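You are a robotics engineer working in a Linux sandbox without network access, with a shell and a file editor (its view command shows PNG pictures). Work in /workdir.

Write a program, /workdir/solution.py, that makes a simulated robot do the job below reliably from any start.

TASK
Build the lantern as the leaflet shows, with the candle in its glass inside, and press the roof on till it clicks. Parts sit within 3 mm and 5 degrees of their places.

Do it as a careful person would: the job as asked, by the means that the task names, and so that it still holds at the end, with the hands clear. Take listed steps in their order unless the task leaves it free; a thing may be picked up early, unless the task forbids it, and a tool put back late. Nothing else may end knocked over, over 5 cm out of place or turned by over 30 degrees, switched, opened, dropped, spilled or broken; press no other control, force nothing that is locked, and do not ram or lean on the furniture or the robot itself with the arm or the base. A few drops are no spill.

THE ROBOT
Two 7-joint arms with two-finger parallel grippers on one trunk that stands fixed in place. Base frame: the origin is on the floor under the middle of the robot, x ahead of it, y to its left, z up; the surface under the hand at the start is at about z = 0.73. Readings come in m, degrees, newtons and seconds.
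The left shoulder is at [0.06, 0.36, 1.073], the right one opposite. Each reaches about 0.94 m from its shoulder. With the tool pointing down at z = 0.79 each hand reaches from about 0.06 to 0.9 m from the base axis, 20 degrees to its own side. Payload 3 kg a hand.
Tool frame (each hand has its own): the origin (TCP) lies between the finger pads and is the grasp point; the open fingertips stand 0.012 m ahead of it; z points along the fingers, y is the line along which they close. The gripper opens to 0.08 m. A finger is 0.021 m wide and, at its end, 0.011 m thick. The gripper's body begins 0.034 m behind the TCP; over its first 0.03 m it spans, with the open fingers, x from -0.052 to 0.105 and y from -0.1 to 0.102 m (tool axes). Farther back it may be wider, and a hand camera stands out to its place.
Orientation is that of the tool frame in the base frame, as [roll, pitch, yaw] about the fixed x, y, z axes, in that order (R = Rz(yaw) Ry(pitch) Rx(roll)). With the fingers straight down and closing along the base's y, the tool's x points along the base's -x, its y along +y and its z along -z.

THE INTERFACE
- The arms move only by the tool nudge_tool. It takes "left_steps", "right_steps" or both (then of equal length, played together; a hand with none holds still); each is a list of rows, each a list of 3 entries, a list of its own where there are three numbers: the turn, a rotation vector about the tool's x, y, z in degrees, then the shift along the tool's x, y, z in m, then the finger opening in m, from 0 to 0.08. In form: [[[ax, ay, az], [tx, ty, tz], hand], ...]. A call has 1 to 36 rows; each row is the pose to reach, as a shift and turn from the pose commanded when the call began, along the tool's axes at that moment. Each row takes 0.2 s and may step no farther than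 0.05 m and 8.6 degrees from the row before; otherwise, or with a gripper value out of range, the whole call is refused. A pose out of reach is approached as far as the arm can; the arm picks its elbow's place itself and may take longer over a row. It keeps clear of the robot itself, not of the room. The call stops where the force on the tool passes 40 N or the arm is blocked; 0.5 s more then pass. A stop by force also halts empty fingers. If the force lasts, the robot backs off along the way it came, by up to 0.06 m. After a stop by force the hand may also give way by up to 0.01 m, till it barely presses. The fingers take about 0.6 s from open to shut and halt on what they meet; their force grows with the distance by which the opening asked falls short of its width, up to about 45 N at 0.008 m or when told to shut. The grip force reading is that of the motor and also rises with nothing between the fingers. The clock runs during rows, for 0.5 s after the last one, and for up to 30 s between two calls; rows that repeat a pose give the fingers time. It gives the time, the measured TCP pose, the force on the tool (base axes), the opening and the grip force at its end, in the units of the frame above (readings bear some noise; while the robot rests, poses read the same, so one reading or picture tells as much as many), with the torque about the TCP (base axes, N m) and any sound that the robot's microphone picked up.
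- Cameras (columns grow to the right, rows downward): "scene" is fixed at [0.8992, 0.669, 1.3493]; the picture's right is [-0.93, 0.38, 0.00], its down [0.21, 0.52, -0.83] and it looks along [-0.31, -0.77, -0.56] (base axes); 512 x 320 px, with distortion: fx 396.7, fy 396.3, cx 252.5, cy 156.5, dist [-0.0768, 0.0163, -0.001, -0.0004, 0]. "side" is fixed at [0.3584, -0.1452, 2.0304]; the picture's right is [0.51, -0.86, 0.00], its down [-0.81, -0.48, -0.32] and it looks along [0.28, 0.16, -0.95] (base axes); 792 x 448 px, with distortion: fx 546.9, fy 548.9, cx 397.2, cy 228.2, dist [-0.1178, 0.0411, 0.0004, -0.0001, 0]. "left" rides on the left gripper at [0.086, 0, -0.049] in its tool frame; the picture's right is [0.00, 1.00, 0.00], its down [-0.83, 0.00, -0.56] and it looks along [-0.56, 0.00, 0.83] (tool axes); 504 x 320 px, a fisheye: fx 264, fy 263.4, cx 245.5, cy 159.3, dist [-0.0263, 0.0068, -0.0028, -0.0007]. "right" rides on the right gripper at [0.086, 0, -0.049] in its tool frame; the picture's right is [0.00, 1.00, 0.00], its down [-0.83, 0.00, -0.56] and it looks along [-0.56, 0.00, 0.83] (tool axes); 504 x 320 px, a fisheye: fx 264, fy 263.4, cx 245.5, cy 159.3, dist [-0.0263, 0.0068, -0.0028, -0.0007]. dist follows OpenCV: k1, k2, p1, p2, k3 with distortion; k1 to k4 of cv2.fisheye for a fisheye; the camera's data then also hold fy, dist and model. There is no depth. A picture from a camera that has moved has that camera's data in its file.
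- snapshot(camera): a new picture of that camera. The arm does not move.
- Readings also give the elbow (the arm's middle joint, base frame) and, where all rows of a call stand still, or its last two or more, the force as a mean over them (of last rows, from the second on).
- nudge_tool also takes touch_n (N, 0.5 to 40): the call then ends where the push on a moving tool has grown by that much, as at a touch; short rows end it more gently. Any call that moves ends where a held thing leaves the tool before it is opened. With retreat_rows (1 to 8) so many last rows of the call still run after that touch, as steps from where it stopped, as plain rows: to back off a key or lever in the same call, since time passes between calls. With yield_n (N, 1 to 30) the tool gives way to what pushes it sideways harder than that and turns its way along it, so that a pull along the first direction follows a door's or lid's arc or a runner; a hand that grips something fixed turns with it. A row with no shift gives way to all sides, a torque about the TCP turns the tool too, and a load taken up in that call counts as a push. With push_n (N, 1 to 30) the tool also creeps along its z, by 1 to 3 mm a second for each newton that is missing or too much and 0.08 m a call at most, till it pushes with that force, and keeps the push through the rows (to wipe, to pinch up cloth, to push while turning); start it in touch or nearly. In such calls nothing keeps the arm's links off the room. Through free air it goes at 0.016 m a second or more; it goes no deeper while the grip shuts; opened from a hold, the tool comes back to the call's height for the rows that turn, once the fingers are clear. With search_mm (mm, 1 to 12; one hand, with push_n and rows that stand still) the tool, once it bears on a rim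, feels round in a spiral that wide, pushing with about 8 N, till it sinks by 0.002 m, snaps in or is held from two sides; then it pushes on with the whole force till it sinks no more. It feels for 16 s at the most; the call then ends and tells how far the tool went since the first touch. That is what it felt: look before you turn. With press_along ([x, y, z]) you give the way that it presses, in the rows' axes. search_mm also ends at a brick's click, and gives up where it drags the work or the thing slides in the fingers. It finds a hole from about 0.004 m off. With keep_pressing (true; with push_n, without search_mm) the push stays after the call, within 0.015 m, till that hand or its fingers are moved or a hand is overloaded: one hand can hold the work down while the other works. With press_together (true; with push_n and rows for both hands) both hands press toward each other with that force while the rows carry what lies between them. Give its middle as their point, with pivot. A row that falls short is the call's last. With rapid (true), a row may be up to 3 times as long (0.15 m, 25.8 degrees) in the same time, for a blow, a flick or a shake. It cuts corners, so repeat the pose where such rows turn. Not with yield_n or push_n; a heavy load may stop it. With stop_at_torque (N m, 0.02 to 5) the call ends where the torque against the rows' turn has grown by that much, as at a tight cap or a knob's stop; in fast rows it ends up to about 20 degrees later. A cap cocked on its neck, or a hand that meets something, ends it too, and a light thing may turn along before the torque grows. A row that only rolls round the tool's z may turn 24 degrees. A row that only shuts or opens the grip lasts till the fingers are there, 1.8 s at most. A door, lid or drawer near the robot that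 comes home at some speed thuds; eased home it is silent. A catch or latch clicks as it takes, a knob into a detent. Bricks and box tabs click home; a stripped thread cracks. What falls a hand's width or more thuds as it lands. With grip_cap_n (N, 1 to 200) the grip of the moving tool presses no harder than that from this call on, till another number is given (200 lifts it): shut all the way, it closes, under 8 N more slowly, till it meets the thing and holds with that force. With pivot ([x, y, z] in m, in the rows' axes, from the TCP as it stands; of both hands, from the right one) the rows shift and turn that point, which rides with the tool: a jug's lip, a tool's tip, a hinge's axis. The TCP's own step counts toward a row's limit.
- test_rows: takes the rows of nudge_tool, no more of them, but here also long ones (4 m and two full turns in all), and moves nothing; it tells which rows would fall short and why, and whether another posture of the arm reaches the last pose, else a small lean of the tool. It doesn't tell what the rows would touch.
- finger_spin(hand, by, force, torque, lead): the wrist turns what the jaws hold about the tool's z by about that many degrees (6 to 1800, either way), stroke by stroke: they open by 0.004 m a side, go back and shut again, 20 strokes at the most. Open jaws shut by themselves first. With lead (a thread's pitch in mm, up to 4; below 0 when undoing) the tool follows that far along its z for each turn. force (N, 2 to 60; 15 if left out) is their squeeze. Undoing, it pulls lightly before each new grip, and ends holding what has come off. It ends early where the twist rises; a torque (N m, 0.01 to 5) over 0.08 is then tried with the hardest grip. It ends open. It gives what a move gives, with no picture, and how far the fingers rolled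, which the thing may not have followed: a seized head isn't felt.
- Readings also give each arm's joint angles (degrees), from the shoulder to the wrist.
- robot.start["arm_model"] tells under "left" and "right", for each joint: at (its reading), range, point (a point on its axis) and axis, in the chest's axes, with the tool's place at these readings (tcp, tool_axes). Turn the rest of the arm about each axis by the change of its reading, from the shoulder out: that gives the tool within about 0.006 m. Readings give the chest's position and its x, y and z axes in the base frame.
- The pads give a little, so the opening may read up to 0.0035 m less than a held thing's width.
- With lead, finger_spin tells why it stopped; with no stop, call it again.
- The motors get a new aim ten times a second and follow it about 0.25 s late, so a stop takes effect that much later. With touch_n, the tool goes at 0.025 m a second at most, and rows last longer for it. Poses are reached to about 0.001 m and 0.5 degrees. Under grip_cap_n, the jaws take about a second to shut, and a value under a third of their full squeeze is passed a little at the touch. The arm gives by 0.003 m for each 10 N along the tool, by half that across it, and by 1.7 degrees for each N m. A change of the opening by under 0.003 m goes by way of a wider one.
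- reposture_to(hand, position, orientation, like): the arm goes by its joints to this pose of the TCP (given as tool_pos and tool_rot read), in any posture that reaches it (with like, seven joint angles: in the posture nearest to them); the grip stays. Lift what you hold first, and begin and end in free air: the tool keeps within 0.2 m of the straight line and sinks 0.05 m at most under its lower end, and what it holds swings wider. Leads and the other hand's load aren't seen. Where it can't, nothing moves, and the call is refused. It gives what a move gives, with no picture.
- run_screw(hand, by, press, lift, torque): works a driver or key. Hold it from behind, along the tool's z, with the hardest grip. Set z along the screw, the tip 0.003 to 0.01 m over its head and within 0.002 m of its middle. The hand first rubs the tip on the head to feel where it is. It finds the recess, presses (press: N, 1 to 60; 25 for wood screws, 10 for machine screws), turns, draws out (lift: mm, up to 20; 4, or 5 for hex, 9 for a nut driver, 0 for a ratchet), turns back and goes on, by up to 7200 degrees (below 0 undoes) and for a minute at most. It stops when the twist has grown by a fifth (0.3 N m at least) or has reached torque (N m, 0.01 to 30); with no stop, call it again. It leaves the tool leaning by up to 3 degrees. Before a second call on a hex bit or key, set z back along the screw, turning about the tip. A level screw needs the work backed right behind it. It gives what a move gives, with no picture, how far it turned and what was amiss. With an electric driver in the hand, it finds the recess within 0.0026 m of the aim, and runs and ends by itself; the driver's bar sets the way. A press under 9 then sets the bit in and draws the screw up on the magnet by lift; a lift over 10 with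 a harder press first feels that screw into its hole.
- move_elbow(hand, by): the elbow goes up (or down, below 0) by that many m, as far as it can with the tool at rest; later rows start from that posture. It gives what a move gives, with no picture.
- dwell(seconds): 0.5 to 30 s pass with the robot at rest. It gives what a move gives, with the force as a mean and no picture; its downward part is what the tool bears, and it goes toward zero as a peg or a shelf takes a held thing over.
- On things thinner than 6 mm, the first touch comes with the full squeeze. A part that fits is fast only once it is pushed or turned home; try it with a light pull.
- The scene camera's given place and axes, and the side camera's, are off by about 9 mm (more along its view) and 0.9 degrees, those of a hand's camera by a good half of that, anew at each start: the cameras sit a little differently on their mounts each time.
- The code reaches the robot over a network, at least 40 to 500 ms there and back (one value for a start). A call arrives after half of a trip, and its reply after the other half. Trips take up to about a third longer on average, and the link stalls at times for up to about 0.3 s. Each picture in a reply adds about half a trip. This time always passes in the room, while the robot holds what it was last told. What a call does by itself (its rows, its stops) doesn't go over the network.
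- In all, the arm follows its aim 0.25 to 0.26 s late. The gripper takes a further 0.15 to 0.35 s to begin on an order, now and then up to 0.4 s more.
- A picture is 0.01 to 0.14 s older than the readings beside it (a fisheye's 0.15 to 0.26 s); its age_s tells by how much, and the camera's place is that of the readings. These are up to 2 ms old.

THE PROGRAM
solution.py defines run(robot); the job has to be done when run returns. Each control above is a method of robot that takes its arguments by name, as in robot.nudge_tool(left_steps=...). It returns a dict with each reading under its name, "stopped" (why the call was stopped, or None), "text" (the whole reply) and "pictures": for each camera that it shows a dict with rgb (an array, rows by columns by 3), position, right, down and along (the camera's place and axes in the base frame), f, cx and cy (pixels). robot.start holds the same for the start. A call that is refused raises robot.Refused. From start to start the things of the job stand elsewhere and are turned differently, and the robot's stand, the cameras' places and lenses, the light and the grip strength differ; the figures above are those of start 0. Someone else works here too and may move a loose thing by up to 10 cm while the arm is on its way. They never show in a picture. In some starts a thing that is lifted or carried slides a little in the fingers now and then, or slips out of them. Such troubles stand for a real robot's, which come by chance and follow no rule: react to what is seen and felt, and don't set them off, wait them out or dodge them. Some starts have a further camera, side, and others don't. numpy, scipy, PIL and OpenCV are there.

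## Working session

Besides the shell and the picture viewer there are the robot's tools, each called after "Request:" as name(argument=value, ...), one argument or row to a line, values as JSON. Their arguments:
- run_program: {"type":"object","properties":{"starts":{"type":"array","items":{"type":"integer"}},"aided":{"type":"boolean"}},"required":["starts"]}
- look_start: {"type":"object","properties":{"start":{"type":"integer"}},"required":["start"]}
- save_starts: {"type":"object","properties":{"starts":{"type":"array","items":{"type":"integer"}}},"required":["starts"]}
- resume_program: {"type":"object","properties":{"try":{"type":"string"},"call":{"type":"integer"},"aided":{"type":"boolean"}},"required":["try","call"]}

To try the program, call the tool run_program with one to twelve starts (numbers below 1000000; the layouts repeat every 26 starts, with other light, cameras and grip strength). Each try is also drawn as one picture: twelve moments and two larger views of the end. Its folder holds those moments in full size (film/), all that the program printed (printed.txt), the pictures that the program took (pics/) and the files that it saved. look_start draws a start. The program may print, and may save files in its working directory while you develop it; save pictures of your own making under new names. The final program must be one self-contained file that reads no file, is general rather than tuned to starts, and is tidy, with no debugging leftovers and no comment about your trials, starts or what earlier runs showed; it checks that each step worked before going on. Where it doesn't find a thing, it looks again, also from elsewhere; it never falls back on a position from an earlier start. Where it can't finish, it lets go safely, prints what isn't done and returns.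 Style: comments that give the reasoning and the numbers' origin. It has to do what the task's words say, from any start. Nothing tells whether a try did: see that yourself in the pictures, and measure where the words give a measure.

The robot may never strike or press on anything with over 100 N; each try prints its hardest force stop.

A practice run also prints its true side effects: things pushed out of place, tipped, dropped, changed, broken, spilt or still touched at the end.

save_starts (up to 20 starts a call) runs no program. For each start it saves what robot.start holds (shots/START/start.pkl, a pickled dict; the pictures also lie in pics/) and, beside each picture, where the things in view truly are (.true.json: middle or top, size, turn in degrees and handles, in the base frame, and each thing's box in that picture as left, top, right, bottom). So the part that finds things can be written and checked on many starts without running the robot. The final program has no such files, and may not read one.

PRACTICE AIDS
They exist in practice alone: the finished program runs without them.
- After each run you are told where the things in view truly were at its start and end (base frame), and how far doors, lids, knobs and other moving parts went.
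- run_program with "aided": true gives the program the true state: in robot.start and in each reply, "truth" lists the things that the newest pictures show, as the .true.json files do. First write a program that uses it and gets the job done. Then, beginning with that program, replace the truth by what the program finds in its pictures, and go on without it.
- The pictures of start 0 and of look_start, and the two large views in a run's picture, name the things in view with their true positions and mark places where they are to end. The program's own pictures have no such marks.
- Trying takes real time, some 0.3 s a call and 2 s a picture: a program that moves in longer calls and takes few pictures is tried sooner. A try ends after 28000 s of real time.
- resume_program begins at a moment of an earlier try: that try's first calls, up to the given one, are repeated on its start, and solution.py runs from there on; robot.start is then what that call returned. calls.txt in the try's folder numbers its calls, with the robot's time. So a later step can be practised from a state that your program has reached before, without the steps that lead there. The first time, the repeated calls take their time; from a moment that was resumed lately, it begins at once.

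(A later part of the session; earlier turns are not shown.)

```bash
cd /workdir; cat src/c_arm.py; cat src/z_drop.py; cat src/z_dbg.py; cat t21.py
```

```text
# ------------------------------------------------------------------------------------------------- moving an arm

class Setback(Exception):
    """A step did not go as planned; the table is looked over again before the next attempt."""


class OutOfReach(Setback):
    """An arm could not get to where it was sent."""


def rows(side, way, step):
    """Poses along straight lines from the first of way through the rest, at most step and 7.8 degrees apart (a row may
    take 0.05 and 8.6). The hand turns the way round that its last joint allows."""
    poses = []
    for last, goal in zip(way, way[1:]):
        yaw0, yaw1 = (wrap(hand_yaw(q.R) + 60 * SIDE[side]) - 60 * SIDE[side] for q in (last, goal))
        a, b = turn("z", -yaw0) @ last.R, turn("z", -yaw1) @ goal.R
        swing = Rotation.from_matrix(b @ a.T).as_rotvec()
        angle = math.hypot(yaw1 - yaw0, np.degrees(np.linalg.norm(swing)))
        n = max(1, math.ceil(np.linalg.norm(goal.p - last.p) / step), math.ceil(angle / 7.8))
        for t in np.arange(1, n + 1) / n:
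            R = turn("z", yaw0 + t * (yaw1 - yaw0)) @ Rotation.from_rotvec(t * swing).as_matrix() @ a
            poses.append(Pose(last.p + t * (goal.p - last.p), R))
    return poses


class Arm:
    """One arm with its gripper and camera. pose is the tool's as measured, aim the one last commanded."""

    def __init__(self, robot, side):
        self.robot, self.side = robot, side
        self.mount, self.cast = MOUNT, None
        self.load = None  # what it carries: the Thing, its pose in the tool frame, and where the tool took it
        self.heard = False  # whether the microphone has picked up a click
        self.read(robot.start)
        self.aim = self.pose
        self.opening = min(self.width, 0.08)

    def read(self, reply):
        self.pose = Pose(reply[self.side + "_tool_pos"],
                         Rotation.from_euler("xyz", reply[self.side + "_tool_rot"], degrees=True).as_matrix())
        self.joints = reply[self.side + "_joint angles"]
        self.width = float(reply[self.side + "_grip_width"])

    def command(self, control, **arguments):
        try:
            reply = control(**arguments)
        except self.robot.Refused as reason:
            raise Setback("a move of the %s arm was refused (%s)" % (self.side, reason)) from None
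        self.read(reply)
        return reply

    def encode(self, poses):
        steps = [self.aim.inverse() @ q for q in poses]
        return [[Rotation.from_matrix(s.R).as_rotvec(degrees=True).tolist(), s.p.tolist(), float(self.opening)]
                for s in steps]

    def go(self, *way, opening=None, step=0.045, rest=0, **options):
        """Moves through way and rests there for so many rows. Tells whether a touch (touch_n) ended the move; any
        other stop is a Setback."""
        if opening is not None:
            self.opening = opening
        way = way or [self.aim]
        poses = rows(self.side, [self.aim, *way], step) + [way[-1]] * rest
        for i in range(0, len(poses), 36):
            part, first = poses[i:i + 36], self.aim
            reply = self.command(self.robot.nudge_tool, **{self.side + "_steps": self.encode(part)}, **options)
            self.aim = part[-1]
            self.heard |= "snap" in reply["text"] or "click" in reply["text"]
            if reply["stopped"] or "out of reach" in reply["text"]:
                # The next rows count from where the arm stopped; the reply says when that is taken on the row's line.
                self.aim = self.pose
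                if "on the row's line" in reply["text"]:
                    line = unit(part[-1].p - first.p)
                    self.aim = Pose(first.p + line * (line @ (self.pose.p - first.p)), part[-1].R)
            if "left the tool" in reply["text"]:
                self.load = None
                raise Setback("the part has slipped from the %s hand" % self.side)
            if reply["stopped"]:
                if "touch_n" in options:
                    return True
                raise Setback("the %s arm ran into something" % self.side)
            if np.linalg.norm(self.aim.p - part[-1].p) > 0.005:
                raise OutOfReach("the %s arm fell short" % self.side)
            if self.aim is not part[-1]:
                break
        return False

    def follow(self, poses, opening=None):
        """Goes a long way through free air. A turning hand draws the elbow out toward the wall and tips the wrist's
        housing, so the elbow is raised again after each 40 degrees (axes that differ by 1)."""
        leg = []
        for pose in poses[:-1]:
            leg.append(pose)
            if np.linalg.norm(pose.R - self.aim.R) > 1.0:
                self.go(*leg, opening=opening)
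                self.raise_elbow()
                leg = []
        self.go(*leg, poses[-1], opening=opening)

    def can_reach(self, *way):
        poses = rows(self.side, [self.aim, *way], 0.15)[::3] + [way[-1]]
        return "short" not in self.robot.test_rows(**{self.side + "_steps": self.encode(poses)})["text"]

    def settle(self, goal, within=0.0005):
        """Poses are reached to about 1 mm but read to 0.1 mm, so the aim is corrected till the reading agrees, to half
        a degree too. Near the goal only 0.7 of the miss is taken, lest the arm overshoot to and fro."""
        for _ in range(6):
            miss = goal.p - self.pose.p
            twist = Rotation.from_matrix(goal.R @ self.pose.R.T).as_rotvec()
            if np.linalg.norm(miss * [1, 1, 0.5]) < within and np.linalg.norm(twist) < 0.008:
                break
            gain = 0.7 if np.linalg.norm(miss) < 0.004 else 1.0
            self.go(Pose(self.aim.p + gain * miss, Rotation.from_rotvec(gain * twist).as_matrix() @ self.aim.R), rest=1)

    def raise_elbow(self):
        """At its highest the elbow stands between shoulder and wrist, and so takes up no room to the side."""
        self.command(self.robot.move_elbow, hand=self.side, by=0.3)

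    def unwind(self):
        """Joints 1 and 3 can wind up against each other till the elbow swings far out. This turns joint 3 back to 0."""
        self.raise_elbow()
        swing, pitch, twist, elbow, _, wrist, roll = self.joints
        like = [swing + twist, pitch * math.cos(math.radians(twist)), 0.0, elbow, 0.0, wrist, roll]
        self.command(self.robot.reposture_to, hand=self.side, position=self.aim.p.tolist(), like=like,
                     orientation=Rotation.from_matrix(self.aim.R).as_euler("xyz", degrees=True).tolist())
        self.aim = self.pose

    def look(self, beside=None):
        """Takes a picture; beside is the other arm, if it is in view. A picture is up to 0.26 s old, hence the rest."""
        self.go(rest=2)
        hands = hand_outline(self.pose, self.width)[:-1] + (hand_outline(beside.pose, beside.width) if beside else [])
        return View(self, self.robot.snapshot(camera=self.side)["pictures"][self.side], self.pose, hands)

_DROP = dict(at=None, rng=None, done=set())
_nudge1 = _Spy.nudge_tool
def _nudge(s, **k):
    if _DROP['rng'] is None: _DROP['rng'] = np.random.default_rng(int(s.start['pictures']['scene']['rgb'].sum()) + _SEED)
    if _DROP['at'] is None: return _nudge1(s, **k)
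    key = 'left_steps' if 'left_steps' in k else 'right_steps'; rows = k[key]; n = _DROP['at']
    if n >= len(rows): _DROP['at'] -= len(rows); return _nudge1(s, **k)
    _DROP['at'] = None; w = _STATE['job'].arms[key[:-6]].width
    rows = [[a, b, c if i < n else min(w + 0.01, 0.08)] for i, (a, b, c) in enumerate(rows)][:n + 4]; rows += [rows[-1]] * 4
    r = dict(_nudge1(s, **{key: rows[:36]})); print('  DROP', _STATE['n'], n)
    r['stopped'] = 'x'; r['text'] += ' the held thing left the tool'; return r
_Spy.nudge_tool = _nudge
_carry1 = Job.carry
def _carry(self, arm, goal):
    k = len(self.built)
    if arm.load[0].name in _NAMES and k not in _DROP['done']: _DROP['done'].add(k); _DROP['at'] = int(_DROP['rng'].integers(*_RANGE))
    try: return _carry1(self, arm, goal)
    finally:
        if _DROP['at'] is not None: _DROP['at'] = None; print('  no drop')
Job.carry = _carry
class _Stop(BaseException): pass
_add3 = Job.add_part
def _a3(self, name, seat):
    if len(self.built) == _UPTO: print('enough'); raise _Stop
    for t in self.loose:
        if t.toppled: print('  fallen', t.name, _ps(t.middle()), round(t.pose.tilt), 'normal z', round(abs(t.pose.R[2, 1]), 2))
    return _add3(self, name, seat)
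Job.add_part = _a3
_run3 = run
def run(robot):
    try: _run3(robot)
    except _Stop: pass


import pickle, time, traceback
np.set_printoptions(suppress=True, linewidth=200, precision=1)
_T = open('trace.txt', 'w'); _PICS = []; _SEEN = {}; _STATE = dict(truth=[], t=0, n=0, job=None)
def _log(*a): print(*a, file=_T, flush=True)
def _fmt(t): return f"{t['name'].split()[-1]}{np.round(np.array(t['centre'])*1e3).astype(int).tolist()}y{t.get('yaw',0):.0f}t{t.get('tilt',0):.0f}".replace(' ', '')
def _new(r):
    if r.get('truth'): _STATE['truth'] = r['truth']
    new = [n for n in map(_fmt, r.get('truth', [])) if n not in _SEEN]
    for n in new: _SEEN[n] = 1
    return ' '.join(new)
def _ps(p): return f"{np.round(p.p*1e3, 1).tolist()}y{p.yaw:.1f}t{p.tilt:.1f}".replace(' ', '')
class _Spy:
    def __init__(s, robot): s.r = robot; s.start = robot.start; _log(_new(robot.start))
    def __getattr__(s, k): return getattr(s.r, k)
    def nudge_tool(s, **k):
        r = s.r.nudge_tool(**k); side = 'left' if 'left_steps' in k else 'right'; _STATE['t'] = r['t']; _STATE['n'] += 1
        extra = [l for l in r['text'].split('\n') if not l.startswith(('left_', 'right_', 'chest', 't:', 'stops so far')) and 'allow a turn' not in l]
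        _log('     ', _STATE['n'], side[0], r['t'], np.array(r[side+'_tool_pos'])*1e3, 'F', r[side+'_contact_force'], 'w', r[side+'_grip_width'], r[side+'_grasp_force'], 'J', np.round(r[side+'_joint angles']).astype(int).tolist(), 'E', np.round(np.array(r[side+'_elbow'])*1e3).astype(int).tolist(), extra or '', _new(r))
        for l in extra:
            if 'as was asked' not in l and 'snap' not in l and 'hardest press' not in l: print('  !', _STATE['n'], l[:110])
        return r
    def reposture_to(s, **k):
        r = s.r.reposture_to(**k); _STATE['n'] += 1; print('  unwind', _STATE['n'], k['hand'], np.round(k['like']), np.round(r[k['hand']+'_joint angles']), np.round(np.array(r[k['hand']+'_tool_pos'])*1e3)); return r
    def move_elbow(s, **k):
        r = s.r.move_elbow(**k); side = k['hand']; _STATE['n'] += 1
        _log('     ', _STATE['n'], side[0], r['t'], np.array(r[side+'_tool_pos'])*1e3, 'ELBOW', 'J', np.round(r[side+'_joint angles']).astype(int).tolist(), 'E', np.round(np.array(r[side+'_elbow'])*1e3).astype(int).tolist(), [l for l in r['text'].split('\n') if not l.startswith(('left_', 'right_', 'chest', 't:', 'stops so far'))]); return r
    def test_rows(s, **k):
        r = s.r.test_rows(**k); _STATE['n'] += 1; _log('    test', r['text'][:300].replace('\n', '|')); return r
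    def snapshot(s, camera):
        r = s.r.snapshot(camera=camera); _STATE['n'] += 1; J = _STATE['job']
        _PICS.append(dict(tag=str(_STATE['n']), side=camera, pic=dict(r['pictures'][camera]), truth=r.get('truth'), tools={k: (b.pose.p.copy(), b.pose.R.copy(), b.width) for k, b in J.arms.items()}))
        _log('    shot', len(_PICS)-1, camera, _new(r)); return r
_fit0 = fit
def fit(name, start, views, others, spread, axes=None, eyes=()):
    t = time.process_time(); pose, q = _fit0(name, start, views, others, spread, axes, eyes); err = ''
    n = 'pane' if name in ('red', 'green') else name; h = dict(glass=.02, candle=.0305, roof=.031, pane=.0445, frame=.051)[n]
    L = [np.array(t['centre']) for t in _STATE['truth'] if t['name'].endswith(n)]
    if L: err = 'err ' + str(min((pose.apply([0, 0, h])-c for c in L), key=np.linalg.norm)*1e3)
    _log('   fit', name, len(views), spread, _ps(start), '->', _ps(pose), f'q{q:.2f}', err, f'{time.process_time()-t:.1f}s'); return pose, q
def _wrap(name):
    f = getattr(Job, name)
    def g(self, *a, **k):
        d = [(x.name+_ps(x.pose) if isinstance(x, Thing) else f"{x.side} s{x.score:.1f} pick y{hand_yaw(x.pick.R):.0f} l{180-x.pick.tilt:.0f} put y{hand_yaw(x.target.R@x.grip.R):.0f} {_ps(x.target)}" if isinstance(x, Plan) and x.side else x if isinstance(x, (str, int)) else '') for x in a]
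        _log('==', name, _STATE['t'], *d)
        if name in ("set_aside", "slide_frame") or name == "insert" and a[0].toppled: print('  >', _STATE['n'], name, *d)
        try: return f(self, *a, **k)
        except Setback as e:
            if name in ('add_part', 'survey'): _log('SETBACK', e); print('  @', _STATE['n'], end=' ')
            raise
    setattr(Job, name, g)
for _n in ('survey', 'add_part', 'insert', 'set_aside', 'slide_frame', 'line_up', 'release', 'let_go', 'grip'): _wrap(_n)
_init0 = Job.__init__
def _init(self, robot): _STATE['job'] = self; _init0(self, robot)
Job.__init__ = _init
_run0 = run
def run(robot):
    try: _run0(_Spy(robot))
    except Exception: print(traceback.format_exc()[-700:])
    finally:
        J = _STATE['job']; pickle.dump(_PICS, open('log.pkl', 'wb'))
        pickle.dump(({s: a.mount.__dict__ for s, a in J.arms.items()}, (J.frame or Pose()).__dict__), open('cal.pkl', 'wb'))
        print('t', _STATE['t'], 'cpu', round(time.process_time()))
exec(open('off.py').read()+open('src/c_arm.py').read()+open('src/e_job.py').read())
class Mock(Job):
    def __init__(s,F,nb):
        s.frame=F; s.shifted=np.zeros(3); s.built=STEPS[:2+nb]; s.blocked=[]; s.rear=F.p[0]+.21; s.right=F.p[1]-.35
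        X,Y=XS[:,None]-F.p[0],YS-F.p[1]
        s.mat=((abs(X-.055)<.155)&(abs(Y)<.35)).astype(np.uint8); s.fixtures=[Thing('rack',F@Pose([.035,.212,0]))]
        s.loose=[Thing('roof',F@Pose([.14,-.15,0]))]+[Thing('red' if k>1 else 'green',Pose(F.p+[.035,.137+.05*k,0])) for k in range(3-nb)]
def d(P): return f"{P.side[0]}{P.score:.1f} {'span' if P.kind is TOPPLED_PANE else 'pinch'} y{hand_yaw(P.pick.R):.0f} l{180-P.pick.tilt:.0f} put y{hand_yaw(P.target.R@P.grip.R):.0f} l{180-(P.target@P.grip).tilt:.0f}" if P.side else 'NONE'
for F in ([.68,-.07],[.68,.08],[.73,.03],[.78,.08]):
  F=Pose([*F,MAT_Z])
  for nb in range(4):
    y=.137+.05*(3-nb)
    C={'lean35':Pose([.035,y,.012],turn('x',35)),'flat+':Pose([.035,y+.005,.0185],turn('x',-90)),'flat-':Pose([.035,y+.043,.0185],turn('x',90)),'matfront':Pose([-.06,.2,.0015],turn('x',90)),'matback':Pose([.13,.2,.0015],turn('z',30)@turn('x',90)),'posts':Pose([-.0445,0,.1035],turn('z',90)@turn('x',90))}
    if nb==3: del C['lean35']
    o=[]
    for k,q in C.items():
        m=Mock(F,nb); name,seat=STEPS[2+nb]; th=Thing(name,F@q); m.loose.append(th); t=time.time()
        P=m.best_direct(th,seat); s=f"{k}: {d(P)}"
        if P.score<8:
            Q=m.best_detour(th,seat)
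            if Q.score>P.score: s+=f" DETOUR {d(Q)} {(Q.target.p-F.p)[:2].round(2)}"
        if P.side:
            g=P.target@P.grip; s+=f" c{m.room(m.things(th)).clearance(P.side,g.p[None],g.R[None],hand_spheres(.079))[0]*1e3:.0f}"
        o.append(s+f" {time.time()-t:.0f}s")
    print(F.p[:2],nb,'\n   '+'\n   '.join(o),flush=True)
```

```bash
cd /workdir; cat src/b_see.py src/b_find.py
```

```text
# ------------------------------------------------------------------------------------- the parts, and fitting them

# A hand camera's nominal place in the tool frame, from the robot's description; its axes are right, down and along.
MOUNT = Pose([0.086, 0.0, -0.049], turn("y", -34.2) @ turn("z", 90))


def block(xs, ys, zs):
    return np.array(list(itertools.product(xs, ys, zs)), float)


def circle(radius, z, n=40):
    a = np.arange(n) * 2 * math.pi / n
    return np.column_stack([radius * np.cos(a), radius * np.sin(a), np.full(n, z)])


def turned(*profile):
    """Corners of a round body, from pairs of radius and height."""
    return np.vstack([circle(r, z) for r, z in profile])


def squared(*profile):
    """Corners of a square body, from pairs of half side and height."""
    return np.vstack([block((-h, h), (-h, h), (z,)) for h, z in profile])


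# Each part as convex pieces of one colour, with the origin in the middle of its underside. The sizes are the kit's,
# measured from close pictures. Only pieces with a clear edge are listed: of the striped candle, its red upper half.
POST_TOP, RACK_TOP = 0.102, 0.017
POSTS = [np.vstack([block((0.0321 * i, 0.046 * i), (0.0321 * j, 0.046 * j), (0.011, 0.098)),
                    block((0.0321 * i, 0.0452 * i), (0.0321 * j, 0.0452 * j), (POST_TOP,))])
         for i in (-1, 1) for j in (-1, 1)]
PLATE = np.vstack([block((-a, a), (-b, b), (0.0036, 0.011)) for a, b in ((0.052, 0.0507), (0.0507, 0.052))])
SHAPES = {
    "frame": [("dark", piece) for piece in [PLATE] + POSTS],
    "glass": [("amber", turned((0.0215, 0.0013), (0.0219, 0.0403)))],
    "candle": [("red", turned((0.0171, 0.0205), (0.0171, 0.0515), (0.0162, 0.0525)))],
    "red": [("red", block((-0.0355, 0.0355), (-0.0015, 0.0015), (0.0, 0.089)))],
    "green": [("green", block((-0.0355, 0.0355), (-0.0015, 0.0015), (0.0, 0.089)))],
    "roof": [("dark", squared((0.0499, 0.0), (0.0519, 0.0067), (0.0519, 0.0093), (0.042, 0.012))),
             ("dark", squared((0.042, 0.012), (0.012, 0.038))),
             ("brass", turned((0.01, 0.0453), (0.01, 0.058), (0.006, 0.062)))],
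    "rack": [("wood", block((-0.046, 0.046), (-0.099, 0.099), (0.0, RACK_TOP)))],
}
ROUND, PANES = ("glass", "candle"), ("red", "green")
FOOT = turned((0.0171, 0.0), (0.0171, 0.0102))  # the candle's green foot, which tells the ends of a lying one apart
RIM = (0.0193, 0.0219, 0.0403)  # inner radius, outer radius and height of the glass's rim, which shows as a dark line
CLASSES = ("mat", "dark", "red", "green", "brass", "amber", "rim")
# The step in each of View.channels that counts as a full edge: well above the grain, well below a part against the mat.
CONTRAST = {"dark": 0.12, "rim": 0.12, "red": 0.15, "green": 0.08, "amber": 0.06, "brass": 0.15}


def hand_outline(tool, opening):
    """Convex pieces of a gripper that may hide things: each finger's tip and root, and last the body."""
    finger = [(0.0, 0.015, 0.011), (0.0, 0.017, -0.01)], [(0.0, 0.017, -0.008), (0.012, 0.045, -0.034)]
    pieces = [np.vstack([block((-0.0105, 0.0105), (s * (opening / 2 + a), s * (opening / 2 + b)), (z,))
                         for a, b, z in piece]) for s in (-1, 1) for piece in finger]
    return [tool.apply(piece) for piece in pieces + [block((-0.032, 0.032), (-0.102, 0.102), (-0.034, -0.1))]]


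class View:
    """One picture of a hand camera (eye is its Arm), split into channels in which the parts stand out from the mat."""

    def __init__(self, eye, picture, tool, hands):
        self.eye, self.lens, self.tool, self.hands = eye, picture, tool, hands
        rgb = picture["rgb"].astype(np.float32)
        # Cast and brightness differ between cameras, so colours are taken relative to the mat, which becomes (1, 1, 1).
        if eye.cast is None:
            eye.cast = self.mat_colour(rgb)
        rgb /= eye.cast
        r, g, b = rgb.transpose(2, 0, 1)
        grey = (abs(r - g) < 0.04 * g) & (abs(b - g) < 0.04 * g)
        r, g, b = rgb.transpose(2, 0, 1) / (np.percentile(g[grey], 70) if grey.mean() > 0.05 else 170.0)
        amber = (r - b) / (r + b + 0.1)
        red = (r - g) / (r + g + 0.1)
        # Blur mixes light, not grey values: the usual gamma of 2.2 is undone wherever an edge has to lie true.
        self.linear = [r ** 2.2, g ** 2.2, b ** 2.2]
        self.channels = {"dark": -np.minimum(g, 1.3) ** 2.2, "rim": -np.minimum(g, 1.2), "red": red, "green": -red,
                         "amber": np.minimum(amber, 0.2), "brass": amber}
        # Rough masks in the order of CLASSES, and one of all pixels. Each limit lies between a part's colour and the mat's.
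        plain = (abs(red) < 0.04) & (abs(amber) < 0.045)
        line = cv2.morphologyEx(np.minimum(g, 1.0), cv2.MORPH_BLACKHAT, np.ones((7, 7)))
        self.classes = np.dstack([plain & (g > 0.6), (abs(red) < 0.08) & (abs(amber) < 0.1) & (g < 0.56), red > 0.25,
                                  red < -0.08, (amber > 0.27) & (red < 0.2), (amber > 0.045) & (red < 0.25) & (g > 0.45),
                                  cv2.dilate(line, np.ones((3, 3))) > 0.1, g >= 0])

    def mat_colour(self, rgb):
        """The mat is the bright and least warm surface on the table ahead; the rest is wood or parts."""
        u, v, seen = self.pixels(block(np.arange(0.62, 0.88, 0.01), np.arange(-0.3, 0.3, 0.01), (MAT_Z,)) - self.pose.p)
        c = rgb[v[seen].astype(int), u[seen].astype(int)]
        c = c[c[:, 1] > 0.75 * np.percentile(c[:, 1], 80)]
        warm = c[:, 0] / c[:, 2]
        c = np.median(c[warm < 1.1 * np.percentile(warm, 20)], 0)
        return c / c[1]

    @property
    def pose(self):
        return self.tool @ self.eye.mount

    def pixels(self, rays):
        """Column and row of each ray by OpenCV's fisheye model, and whether it is in the picture."""
        x, y, z = np.moveaxis(rays @ self.pose.R, -1, 0)
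        r = np.hypot(x, y) + 1e-12
        angle = np.arctan2(r, z)
        scale = angle / r * np.polyval([*self.lens["dist"][::-1], 1.0], angle ** 2)
        u, v = self.lens["cx"] + self.lens["f"] * scale * x, self.lens["cy"] + self.lens["fy"] * scale * y
        height, width = self.lens["rgb"].shape[:2]
        return u, v, (angle < 1.0) & (u > 1) & (u < width - 2) & (v > 1) & (v < height - 2)


def outline(vertices, eye):
    """The silhouette of a convex piece: its corners in order, and each side's outward normal, square to the view."""
    rays = vertices - eye
    ahead = unit(unit(rays).mean(0))
    a = unit(np.cross(ahead, [0.31, 0.57, 0.76]))  # any direction will do that no camera looks along
    flat = rays @ np.column_stack([a, np.cross(ahead, a)]) / np.maximum(rays @ ahead, 1e-4)[:, None]
    loop = vertices[cv2.convexHull(flat.astype(np.float32), returnPoints=False)[:, 0]]
    normals = unit(np.cross(loop - eye, np.roll(loop, -1, 0) - eye))
    return loop, normals * -np.sign(normals @ ahead)[:, None]


def covers(vertices, eye, rays, margin):
    """Which rays meet a convex piece, widened by margin (radians)."""
    return (rays @ outline(vertices, eye)[1].T).max(-1) < margin


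def contour(name, pose, view, others):
    """Yields colour, points and normals, a point to every 3 pixels of the part's outline where an edge should show."""
    eye, pixel = view.pose.p, 1 / view.lens["f"]
    pieces = [(colour, pose.apply(vertices)) for colour, vertices in SHAPES[name]]
    if name == "candle" and pose.tilt > 45:
        pieces.append(("green", pose.apply(FOOT)))
    curves = [(colour, vertices, 1.0) for colour, vertices in pieces]
    if name == "glass" and pose.local(eye)[2] > RIM[2] + 0.01:
        curves += [("rim", pose.apply(circle(r, RIM[2])), sign) for r, sign in ((RIM[0], -1.0), (RIM[1], 1.0))]
    for colour, vertices, sign in curves:
        loop, normals = outline(vertices, eye)
        ends = np.roll(loop, -1, 0)
        run = np.r_[0, np.cumsum(np.linalg.norm(unit(ends - eye) - unit(loop - eye), axis=1))]
        at = np.arange(0.5 * pixel, run[-1], 3 * pixel)
        k = np.searchsorted(run, at) - 1
        t = (at - run[k]) / (run[k + 1] - run[k])
        near, far = np.linalg.norm(loop[k] - eye, axis=1), np.linalg.norm(ends[k] - eye, axis=1)
        t = t * near / (t * near + (1 - t) * far)  # from a share of the angle to a share of the side's length
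        points, normals = loop[k] + t[:, None] * (ends[k] - loop[k]), sign * normals[k]
        rays, distance = unit(points - eye), np.linalg.norm(points - eye, axis=1)
        keep = view.pixels(rays)[2]
        if name in PANES and pose.tilt < 20:
            keep &= points[:, 2] > MAT_Z + 0.021  # a standing pane's foot is hidden in the rack or in the frame
        # No edge shows against a piece of like colour, nor behind something nearer.
        for other, body in pieces:
            if body is not vertices and colour != "rim" and (other == colour or colour == "dark"):
                keep &= ~covers(body, eye, rays + 2 * pixel * normals, 0.0) & ~covers(body, eye, rays, -0.3 * pixel)
        for other, body in others + [("dark", piece) for piece in view.hands]:
            hides = (distance > np.linalg.norm(body.mean(0) - eye)) | (other == colour) | (colour in ("dark", "rim"))
            keep &= ~(hides & covers(body, eye, rays, 2.5 * pixel))
        yield colour, points[keep], normals[keep]


def across(image, view, points, normals, offsets):
    """Samples an image across the outline, at offsets in pixels (outward is positive)."""
    rays = unit(points - view.pose.p)[:, None] + offsets[..., None] / view.lens["f"] * normals[:, None]
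    u, v, _ = view.pixels(rays)
    return map_coordinates(image, [v, u], order=1, mode="nearest")


def edges(name, pose, view, others, window):
    """Looks for an edge within window pixels of each outline point. Gives the points, their normals (in pixels a metre),
    the steps at each half pixel, the best edge's offset in pixels, and its strength from 0 to 1."""
    s = np.arange(-window - 1, window + 1.25, 0.5)
    found = []
    for colour, points, normals in contour(name, pose, view, others):
        values = across(view.channels[colour], view, points, normals, s)
        steps = (values[:, :-4] - values[:, 4:]) / CONTRAST[colour]
        a, b, c = steps[:, :-2], steps[:, 1:-1], steps[:, 2:]
        merit = ((b >= a) & (b > c)) * np.sqrt(np.maximum(b, 0)) * np.exp(-0.5 * (s[3:-3] / window) ** 2)
        i, k = np.arange(len(steps)), merit.argmax(1)
        a, b, c = a[i, k], b[i, k], c[i, k]
        offset = s[k + 3] + 0.25 * np.clip((a - c) / np.minimum(a - 2 * b + c, -1e-9), -1, 1)  # a parabola's peak
        if colour in ("red", "green"):
            # In a colour ratio the brighter side spreads. The true edge is where the light is half of each side's.
            strip = np.stack([across(plane, view, points, normals, offset[:, None] + np.linspace(-2, 3, 11))
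                              for plane in view.linear], -1)
            strip -= strip[:, :1]
            outside = (strip * strip[:, -1:]).sum(-1) / ((strip[:, -1:] ** 2).sum(-1) + 1e-9)
            offset += np.clip(3.25 - 0.5 * np.clip(outside, 0, 1).sum(1), -1.0, 1.5)
        scale = view.lens["f"] / np.linalg.norm(points - view.pose.p, axis=1)
        found.append((points, normals * scale[:, None], steps, offset, np.clip(b, 0, 1) * (merit[i, k] > 0)))
    return [np.concatenate(column) for column in zip(*found)]


def lever(points, normals, axes):
    """By how many pixels each outline point moves for a shift along, and a turn about, each of the axes."""
    return np.hstack([normals @ axes.R, np.cross(points - axes.p, normals) @ axes.R])


def moved(pose, axes, twist):
    return axes @ Pose(twist[:3], Rotation.from_rotvec(twist[3:]).as_matrix()) @ axes.inverse() @ pose


def fit(name, start, views, others, spread, axes=None, eyes=()):
    """Fits a part's pose to the views. Gives it with its quality: the share of the outline with an edge within a pixel.

    spread tells how far start may be off: three shifts in mm and three turns in degrees, in axes (the part's own if
    left out). others are the pieces that may hide it. The mounts of eyes are fitted along with it; the robot's
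    description has them off by about 4 mm (more along the view) and half a degree (0.008 radians).
    """
    axes = axes or start
    loose_mount = [0.004, 0.004, 0.008, 0.008, 0.008, 0.008]
    sigma = np.r_[np.array(spread[:3]) / 1000, np.radians(spread[3:]), loose_mount * len(eyes)]
    mounts, x = [eye.mount for eye in eyes], np.zeros(len(sigma))
    if not eyes:
        # A random search from coarse to fine, so that the outline does not lock on a neighbouring edge. It reads a
        # table of the steps within 24 pixels of each point: 99 columns of half a pixel, with no offset in column 49.
        points, normals, steps, _, _ = map(np.concatenate, zip(*(edges(name, start, v, others, 24) for v in views)))
        if len(points) < 12:
            return start, 0.0
        J, steps = lever(points, normals, axes), np.pad(np.tanh(np.maximum(steps, 0)), ((0, 0), (1, 1)))
        random = np.random.default_rng(0)
        pool = random.normal(size=(600, 6)) * 1.3
        for blur, scatter in ((4.0, 0.3), (2.0, 0.12), (1.0, 0.05), (0.5, 0.0)):
            table = gaussian_filter1d(steps, blur, axis=1)
            k = np.clip(np.rint(2 * (pool * sigma) @ J.T).astype(int) + 49, 0, 98)
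            score = table[np.arange(len(J)), k].mean(1) - 0.002 * (pool ** 2).sum(1)
            best = pool[np.argsort(-score)[:20]]
            pool = np.vstack([best, np.repeat(best, 20, 0) + scatter * random.normal(size=(400, 6))])
        x = best[0] * sigma
    # Least squares in shrinking windows. Far-off edges lose weight, and all count 0.3, as neighbours err alike.
    for window in (14, 10, 7, 5, 3, 2, 2) if eyes else (3, 2, 2):
        pose, levers, offsets, weights = moved(start, axes, x[:6]), [], [], []
        for view in views:
            points, normals, _, offset, weight = edges(name, pose, view, others, window)
            levers.append(np.hstack([lever(points, normals, axes)]
                                    + [-lever(points, normals, view.pose) * (view.eye is eye) for eye in eyes]))
            offsets.append(offset)
            weights.append(weight)
        J, offset, weight = np.concatenate(levers), np.concatenate(offsets), np.concatenate(weights)
        step = np.zeros(len(x))
        for _ in range(6):
            w = 0.3 * weight / (1 + ((offset - J @ step) / (0.25 * window)) ** 2)
            step = np.linalg.solve(J.T @ (J * w[:, None]) + np.diag(sigma ** -2), J.T @ (w * offset) - x / sigma ** 2)
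        x += step
        for i, eye in enumerate(eyes):
            eye.mount = mounts[i] @ moved(Pose(), Pose(), x[6 + 6 * i:12 + 6 * i])
    return moved(start, axes, x[:6]), float(np.sum(weight * (abs(offset - J @ step) < 1.0)) / (len(J) + 5))
# ------------------------------------------------------------------------------------------- searching the table

# The grid covers all of the table that the hands reach, up to the height of the frame. Its cells are small enough
# for a fit to start from.
CELL, LAYER = 0.003, 0.006
XS, YS, ZS = np.arange(0.46, 1.0, CELL), np.arange(-0.56, 0.5, CELL), MAT_Z + LAYER * np.arange(17)
# For each part: points in its own frame that should show a colour (weight above 0) or, lying just outside it, should not.
SHEET = block((-0.03, -0.015, 0.0, 0.015, 0.03), (0.0,), (0.006, 0.024, 0.042, 0.06, 0.078, 0.084))
MARGIN = np.vstack([block((-0.044, 0.044), (0.0,), (0.024, 0.042, 0.06, 0.078)),
                    block((-0.03, 0.0, 0.03), (0.0,), (-0.009, 0.098))])
PROBES = {
    "frame": [("dark", 0.4, block((-0.04, 0.0, 0.04), (-0.04, 0.0, 0.04), (0.012,))),
              ("dark", 0.6, block((-0.039, 0.039), (-0.039, 0.039), (0.06, 0.078, 0.096))),
              ("dark", -0.5, squared((0.07, 0.012))), ("dark", -0.3, block((-0.07, 0.07), (0.0,), (0.012,)))],
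    "roof": [("dark", 0.6, np.vstack([squared((0.043, 0.012), (0.025, 0.024)), circle(0.043, 0.012, 4)])),
             ("brass", 0.4, circle(0.003, 0.054, 4)), ("dark", -0.4, circle(0.068, 0.006, 4))],
    "candle": [("red", 1.0, np.vstack([circle(0.011, z, 6) for z in (0.03, 0.048)])),
               ("red", -1.0, circle(0.03, 0.042, 8)), ("green", 0.3, circle(0.011, 0.006, 6))],
    "glass": [("amber", 0.4, circle(0.008, 0.024, 6)), ("rim", 0.6, circle(0.0206, 0.0403, 20)),
              ("rim", -0.3, circle(0.032, 0.0403, 20))],
    "red": [("red", 1.0, SHEET), ("red", -0.4, MARGIN)],
    "green": [("green", 1.0, SHEET), ("green", -0.4, MARGIN)],
}


def colour_volume(views, known=()):
    """For each colour class and cell, the share of the views that show it there. Only inside a part do all agree.
    Pixels on the known pieces, or within 2 of them, have no say."""
    sums = np.zeros((len(ZS), len(XS), len(YS), len(CLASSES) + 1), np.float32)
    cells = np.dstack([*np.meshgrid(XS, YS, indexing="ij"), np.zeros(sums.shape[1:3])])
    for view in views:
        taken = np.zeros(view.classes.shape[:2], np.uint8)
        for _, vertices in known:
            u, v, seen = view.pixels(vertices - view.pose.p)
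            if seen.any():
                cv2.fillConvexPoly(taken, cv2.convexHull(np.column_stack([u, v]).round().astype(np.int32)), 1)
        classes = view.classes & (cv2.dilate(taken, np.ones((5, 5))) == 0)[..., None]
        for layer, z in zip(sums, ZS):
            u, v, seen = view.pixels(cells + z * UP - view.pose.p)
            layer[seen] += classes[np.rint(v[seen]).astype(int), np.rint(u[seen]).astype(int)]
    return dict(zip(CLASSES, np.moveaxis(sums[..., :-1] / (sums[..., -1:] + 0.5), -1, 0).copy()))


def upright(name):
    """The postures in which a part may stand, leaving out those that look alike."""
    square = range(-45, 45, 15)
    yaws = {"frame": square, "roof": square, "glass": [0], "candle": [0]}.get(name, range(-90, 90, 10))
    return [Pose(R=turn("z", yaw)) for yaw in yaws]


def fallen(name):
    """The postures in which a part may lie: on its side in any direction, or anyhow, with its lowest corner on the mat.
    A pane may also lean at any angle, have come down on the rack, or lie flat on top of the posts."""
    corners = np.vstack([vertices for _, vertices in SHAPES[name]] + [[0.0, 0.0, 0.0]])
    level = [turn("z", yaw) @ turn("x", 90) for yaw in range(0, 360, 15)]
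    anyhow = list(Rotation.random(400, 0).as_matrix())
    ways = [(R, 0.0) for R in level + anyhow]
    if name in PANES:  # its four like postures make up for fewer random ones
        propped = [turn("z", yaw) @ turn("x", tilt) for yaw in range(0, 360, 15) for tilt in range(15, 90, 15)]
        ways = list(itertools.product(level[:12] + propped + anyhow[:200], (0.0, RACK_TOP)))
        ways += [(R, POST_TOP) for R in level[:12]]
    return [Pose(-R @ corners.mean(0) * [1, 1, 0] + (z - (corners @ R[2]).min()) * UP, R) for R, z in ways]


def candidates(name, volume, allowed, postures, count, per_place=1):
    """Yields the poses that match the part's probes best, from count places at least 5 cells apart."""
    scores = np.zeros((len(postures), *allowed.shape), np.float32)
    for score, posture in zip(scores, postures):
        for colour, weight, points in PROBES[name]:
            for i, j, k in np.rint(posture.apply(points) / (CELL, CELL, LAYER)).astype(int):
                score += weight / len(points) * np.roll(volume[colour][np.clip(k, 0, len(ZS) - 1)], (-i, -j), (0, 1))
    scores *= allowed
    for _ in range(count):
        _, i, j = np.unravel_index(scores.argmax(), scores.shape)
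        i, j = max(i - 5, 0), max(j - 5, 0)
        place = scores[:, i:i + 11, j:j + 11]
        for k in np.argsort(-place.max((1, 2)))[:per_place]:
            di, dj = np.unravel_index(place[k].argmax(), place[k].shape)
            yield Pose([XS[i + di], YS[j + dj], MAT_Z]) @ postures[k]
        place[:] = 0


def mat_cells(volume):
    """The cells of the mat: the hull of the largest patch of its colour, since parts hide some of it."""
    plain = cv2.morphologyEx((volume["mat"][0] > 0.45).astype(np.uint8), cv2.MORPH_OPEN, np.ones((3, 3)))
    _, labels, stats, _ = cv2.connectedComponentsWithStats(plain)
    cells = np.argwhere(labels == 1 + stats[1:, cv2.CC_STAT_AREA].argmax())[:, ::-1].astype(np.int32)
    return cv2.fillConvexPoly(np.zeros_like(plain), cv2.convexHull(cells), 1)
```

```bash
cd /workdir; ls runs | tail -8; for s in 57 60 66 70; do echo "--- $s"; cut -c1-170 runs/037_start$s/printed.txt | head -50; done; cat t22.py seg.py
```

```text
035_start109
035_start110
035_start111
036_start109
037_start57
037_start60
037_start66
037_start70
--- 57
  ! 92 heard: thud
  DROP 92 6
  @ 92 Looking again: the part has slipped from the left hand
  fallen red [717.1,169.6,800.3]y0.0t0.0 16 normal z 0.27
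  > 140 insert red[717.1,181.6,757.4]y-0.2t15.6 left s8.9 pick y-90 l29 put y-0 [719.0,-20.0,780.5]y89.9t0.0 
  @ 188 Looking again: the red pane does not seem to sit in its place
  fallen green [732.8,-22.8,783.3]y0.0t0.0 7 normal z 0.12
  @ 260 Looking again: no hand can get at the red pane
  fallen green [733.1,-21.6,783.8]y0.0t0.0 8 normal z 0.13
  fallen green [733.1,-21.6,783.8]y0.0t0.0 8 normal z 0.13
  DROP 350 4
  @ 350 Looking again: the part has slipped from the left hand
  fallen red [715.6,222.8,758.7]y0.0t0.0 89 normal z 1.0
  fallen green [733.2,-21.6,783.2]y0.0t0.0 8 normal z 0.13
  > 423 insert red[715.8,267.3,758.1]y-0.9t89.2 left s4.8 pick y90 l36 put y0 [640.9,-19.9,780.4]y90.0t0.0 
  @ 484 Looking again: the red pane does not seem to sit in its place
  unwind 487 left [ 33.  18.   0. 114.   0.  22. 112.] [ 99.  43. -69. 122.  -9.  -0.  62.] [ 627.  -22. 1000.]
  unwind 504 left [ -4.  -3.   0. 156.   0.  27.   6.] [ 10.  -3. -12. 156.  -2.  26.  -0.] [460. 370. 880.]
  fallen green [733.5,-21.9,780.4]y0.0t0.0 7 normal z 0.12
  fallen green [733.5,-21.9,780.4]y0.0t0.0 7 normal z 0.12
  > 560 slide_frame 
  @ 560 Looking again: no hand can get at the green pane
  fallen green [733.3,-21.6,783.8]y0.0t0.0 8 normal z 0.14
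  > 610 slide_frame 
  @ 610 Looking again: no hand can get at the green pane
  unwind 630 left [ -2.  -3.   0. 156.   0.  27.  -0.] [  6.  -3.  -8. 156.  -0.  27.  -1.] [461. 370. 880.]
  fallen green [732.7,-21.8,783.6]y0.0t0.0 7 normal z 0.12
  > 662 slide_frame 
  @ 662 Looking again: no hand can get at the green pane
  fallen green [733.2,-21.8,783.7]y0.0t0.0 7 normal z 0.13
  > 712 slide_frame 
  @ 712 Looking again: no hand can get at the green pane
  fallen green [732.9,-21.8,783.3]y0.0t0.0 7 normal z 0.13
  > 762 slide_frame 
  @ 762 Looking again: no hand can get at the green pane
  unwind 782 left [ -2.  -3.   0. 156.   0.  27.   1.] [  4.  -3.  -5. 156.  -1.  27.  -1.] [461. 370. 880.]
  fallen green [733.0,-21.7,783.2]y0.0t0.0 8 normal z 0.13
  > 814 slide_frame 
  @ 814 Looking again: no hand can get at the green pane
  fallen green [733.1,-21.9,783.7]y0.0t0.0 8 normal z 0.13
  > 864 slide_frame 
  @ 864 Looking again: no hand can get at the green pane
  fallen green [733.1,-21.6,783.3]y0.0t0.0 8 normal z 0.13
  > 914 slide_frame 
  @ 914 Looking again: no hand can get at the green pane
Not in place: green pane, green pane, glass, candle, roof
t 2120.8 cpu 1257
--- 60
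  DROP 91 7
  @ 91 Looking again: the part has slipped from the left hand
  fallen red [691.6,110.5,776.8]y0.0t0.0 7 normal z 0.11
  > 118 insert red[692.0,105.4,732.6]y-9.8t6.6 left s4.8 pick y170 l7 put y-90 [718.9,-19.9,750.5]y90.0t0.0 
  @ 136 Looking again: the part is not firmly in the left hand
  unwind 159 left [ -2.  -3.   0. 156.   0.  26.  -0.] [  4.  -3.  -6. 156.  -0.  26.  -1.] [460. 370. 880.]
  unwind 174 right [ -2.  -3.   0. 156.   0.  27.   1.] [  3.  -3.  -4. 156.  -1.  27.  -1.] [ 460. -370.  880.]
  @ 236 Looking again: the part is not firmly in the left hand
  fallen red [690.5,111.0,779.1]y0.0t0.0 9 normal z 0.15
  > 263 slide_frame left s5.4 pick y0 l0 put y-0 [7.5,-13.0,0.0]y0.0t0.0
  > 277 insert red[692.7,104.2,735.2]y-0.4t9.2 right s3.6 pick y90 l36 put y1 [647.9,-32.8,780.5]y90.5t0.0 
  ! 297 heard: thud
  DROP 297 10
  @ 297 Looking again: the part has slipped from the right hand
  unwind 304 right [ -3.  -3.   0. 156.   0.  27.   3.] [ -0.  -3.  -1. 156.  -0.  27.  -1.] [ 460. -370.  880.]
  fallen red [672.7,68.4,752.1]y0.0t0.0 74 normal z 0.96
  > 350 slide_frame 
  > 350 slide_frame right s4.5 pick y0 l0 put y-0 [-26.0,-15.0,0.0]y0.0t0.0
  > 365 set_aside red[666.7,26.0,740.2]y172.6t74.5 right s-0.1 pick y82 l31 put y-10 [656.2,-222.3,740.5]y80.0t90.0
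  unwind 396 right [ -2.  -3.   0. 156.   0.  27.   1.] [  4.  -3.  -6. 156.  -1.  27.  -1.] [ 460. -370.  880.]
  > 441 insert red[653.3,-221.5,740.6]y79.5t90.0 right s9.6 pick y170 l35 put y1 [622.6,-47.8,780.6]y90.7t0.0 
  @ 494 Looking again: the red pane does not seem to sit in its place
  unwind 499 right [  1.  -3.   0. 156.   0.  27. -10.] [  2.  -3.  -3. 156.  -0.  27.  -1.] [ 460. -370.  880.]
  > 544 slide_frame 
  > 544 slide_frame left s14.1 pick y-89 l0 put y-90 [18.5,28.0,-0.0]y0.0t0.0
  ! 584 heard: thud
  DROP 584 5
  @ 584 Looking again: the part has slipped from the left hand
  unwind 601 left [ -2.  -3.   0. 157.   0.  27.   1.] [  5.  -3.  -7. 156.  -1.  27.  -0.] [460. 370. 880.]
  fallen green [714.4,147.4,796.5]y0.0t0.0 35 normal z 0.57
  > 634 insert green[714.2,122.0,759.9]y0.4t34.8 left s5.9 pick y1 l35 put y0 [679.6,-58.8,750.6]y0.2t0.0 
  @ 652 Looking again: the part is not firmly in the left hand
  fallen green [714.6,147.3,796.5]y0.0t0.0 34 normal z 0.57
  > 702 insert green[714.3,122.2,759.8]y0.5t34.4 right s4.5 pick y90 l21 put y90 [679.3,-58.9,780.6]y0.1t0.0 
  @ 757 Looking again: the green pane does not seem to sit in its place
  unwind 764 right [ -1.  -3.   0. 156.   0.  26.  -3.] [ -6.  -3.   5. 156.   1.  26.  -2.] [ 460. -370.  880.]
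  ! 869 heard: thud
  DROP 869 6
  @ 869 Looking again: the part has slipped from the left hand
  fallen green [709.0,84.9,755.8]y0.0t0.0 70 normal z 0.94
  > 917 insert green[707.2,43.2,740.5]y178.6t69.9 left s12.6 pick y-92 l15 put y90 [679.3,18.6,780.5]y-0.4t0.0 
  @ 1000 Looking again: the green pane does not go in
  fallen green [708.2,87.2,756.4]y0.0t0.0 69 normal z 0.93
  > 1062 insert green[706.4,45.8,740.3]y178.6t68.8 left s12.7 pick y-92 l14 put y90 [679.1,18.5,780.5]y-0.4t0.0 
  ! 1072 stopped in row 3 (left hand): the held thing left the tool; the commanded pose is now the measured one
  @ 1072 Looking again: the part has slipped from the left hand
  fallen green [707.8,90.9,757.9]y0.0t0.0 67 normal z 0.92
  > 1124 insert green[706.1,50.0,740.4]y178.8t66.9 left s12.9 pick y-92 l12 put y90 [679.3,18.4,780.5]y-0.4t0.0 
enough
t 2304.8 cpu 830
--- 66
  DROP 90 2
  @ 90 Looking again: the part has slipped from the left hand
  fallen red [781.4,-14.3,740.4]y0.0t0.0 90 normal z 1.0
  > 139 slide_frame right s4.8 pick y-0 l0 put y-0 [-21.0,-36.4,0.0]y0.0t0.0
  > 152 set_aside red[776.6,-58.6,740.2]y174.4t89.7 right s0.9 pick y84 l15 put y-30 [708.5,-282.2,740.5]y-120.0t90.0
  unwind 174 right [ -2.  -3.   0. 156.   0.  27.  -0.] [  2.  -3.  -4. 156.  -0.  27.  -2.] [ 460. -370.  880.]
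  unwind 189 left [ -2.  -3.   0. 156.   0.  27.  -1.] [  2.  -3.  -4. 156.  -0.  27.  -1.] [460. 370. 880.]
  > 221 insert red[631.2,-236.2,740.4]y59.0t89.9 right s10.5 pick y-31 l35 put y0 [698.6,-106.9,780.5]y90.1t0.0 
  ! 240 stopped in row 7 (right hand): the held thing left the tool; the commanded pose is now the measured one
  @ 240 Looking again: the part has slipped from the right hand
  fallen red [681.3,-266.7,740.5]y0.0t0.0 90 normal z 1.0
  > 314 slide_frame right s15.0 pick y0 l0 put y-0 [21.0,36.4,-0.0]y0.0t0.0
  > 337 set_aside red[719.2,-290.1,740.4]y-121.1t89.9 right s7.1 pick y-32 l1 put y50 [683.6,-255.9,740.5]y-40.0t90.0
  ! 349 heard: thud
  ! 349 stopped in row 12 (right hand): the held thing left the tool; the commanded pose is now the measured one
  @ 349 Looking again: the part has slipped from the right hand
  fallen red [659.8,-230.7,740.4]y0.0t0.0 90 normal z 1.0
  > 397 set_aside red[616.9,-242.4,740.6]y105.1t90.2 right s5.9 pick y15 l15 put y-10 [641.2,-252.3,740.5]y80.0t90.0
  ! 411 stopped in row 4 (right hand): the force on the tool passed its limit at 40 N (the readings are from after the
  ! 414 stopped in row 3 (right hand): the held thing left the tool; the commanded pose is now the measured one
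  @ 414 Looking again: the part has slipped from the right hand
  fallen red [659.9,-229.8,740.3]y0.0t0.0 90 normal z 1.0
  > 462 insert red[702.9,-218.4,740.3]y-75.0t89.9 right s5.8 pick y-165 l35 put y1 [718.6,-70.3,780.5]y90.6t0.0 
  unwind 525 right [  1.  -3.   0. 156.   0.  28. -10.] [ -5.  -3.   4. 156.   0.  27.  -2.] [ 459. -370.  880.]
  ! 536 heard: thud
  DROP 536 5
  @ 536 Looking again: the part has slipped from the left hand
  fallen red [710.1,162.1,759.1]y0.0t0.0 90 normal z 1.0
  > 584 insert red[710.0,117.6,758.9]y-179.5t89.7 left s7.1 pick y-90 l35 put y-179 [640.4,-71.1,780.5]y90.6t0.0 
  ! 657 heard: thud
  DROP 657 12
  @ 657 Looking again: the part has slipped from the left hand
  unwind 674 left [ -2.  -3.   0. 156.   0.  26.   0.] [  9.  -3. -11. 156.  -1.  26.  -0.] [460. 370. 880.]
  no drop
enough
t 1511.7 cpu 723
--- 70
  ! 83 heard: thud
  DROP 83 5
  @ 83 Looking again: the part has slipped from the left hand
  unwind 100 left [ -2.  -2.   0. 156.   0.  27.  -1.] [  3.  -3.  -4. 156.  -1.  27.  -1.] [460. 370. 880.]
  unwind 115 right [ -2.  -2.   0. 156.   0.  26.  -0.] [  3.  -3.  -5. 156.  -0.  27.  -1.] [ 460. -370.  880.]
  fallen red [812.1,347.1,794.5]y0.0t0.0 33 normal z 0.54
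  > 159 insert red[812.1,322.9,757.1]y-179.6t32.9 left s5.8 pick y-90 l12 put y-180 [818.7,79.7,780.5]y90.0t0.0 
  ! 231 heard: crash
  DROP 231 12
  @ 231 Looking again: the part has slipped from the left hand
  @ 259 Looking again: the red pane is not to be seen
  @ 285 Looking again: the red pane is not to be seen
  unwind 300 left [ -2.  -3.   0. 156.   0.  27.  -0.] [  6.  -3.  -8. 156.  -1.  27.  -1.] [460. 370. 880.]
  @ 313 Looking again: the red pane is not to be seen
  @ 339 Looking again: the red pane is not to be seen
  @ 364 Looking again: the red pane is not to be seen
  unwind 380 left [ -2.  -3.   0. 156.   0.  27.   1.] [  5.  -3.  -7. 156.  -2.  27.  -0.] [460. 370. 880.]
  @ 413 Looking again: the red pane is not to be seen
  unwind 445 right [ -2.  -3.   0. 156.   0.  27.   0.] [  5.  -3.  -6. 156.  -1.  27.  -1.] [ 460. -370.  880.]
  @ 445 Looking again: the red pane is not to be seen
Not in place: red pane, green pane, green pane, glass, candle, roof
t 1014.1 cpu 675
exec(open('off.py').read())
E,V,F=loadc(sys.argv[1]); ims=[]
for k in map(int,sys.argv[2:]):
    ims.append(draw(V[k],[('frame',F)],sc=2))
sheet(ims,'v/a.png',sc=0.8)
import sys,re
run,a,b=sys.argv[1],int(sys.argv[2]),int(sys.argv[3]); on=False
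for l in open(f'runs/{run}/trace.txt'):
    m=re.match(r' +(\d+) [lr] ',l)
    if m: on=a<=int(m[1])<=b
    if on and not l.startswith('    test') and 'ELBOW' not in l:
        l=re.sub(r' J \[.*?\] E \[.*?\]','',l.rstrip()); l=re.sub(r'\s+',' ',l); l=re.sub(r'\([\d., ]+\) ','',l); print(l[:int(sys.argv[4]) if len(sys.argv)>4 else 190])
```

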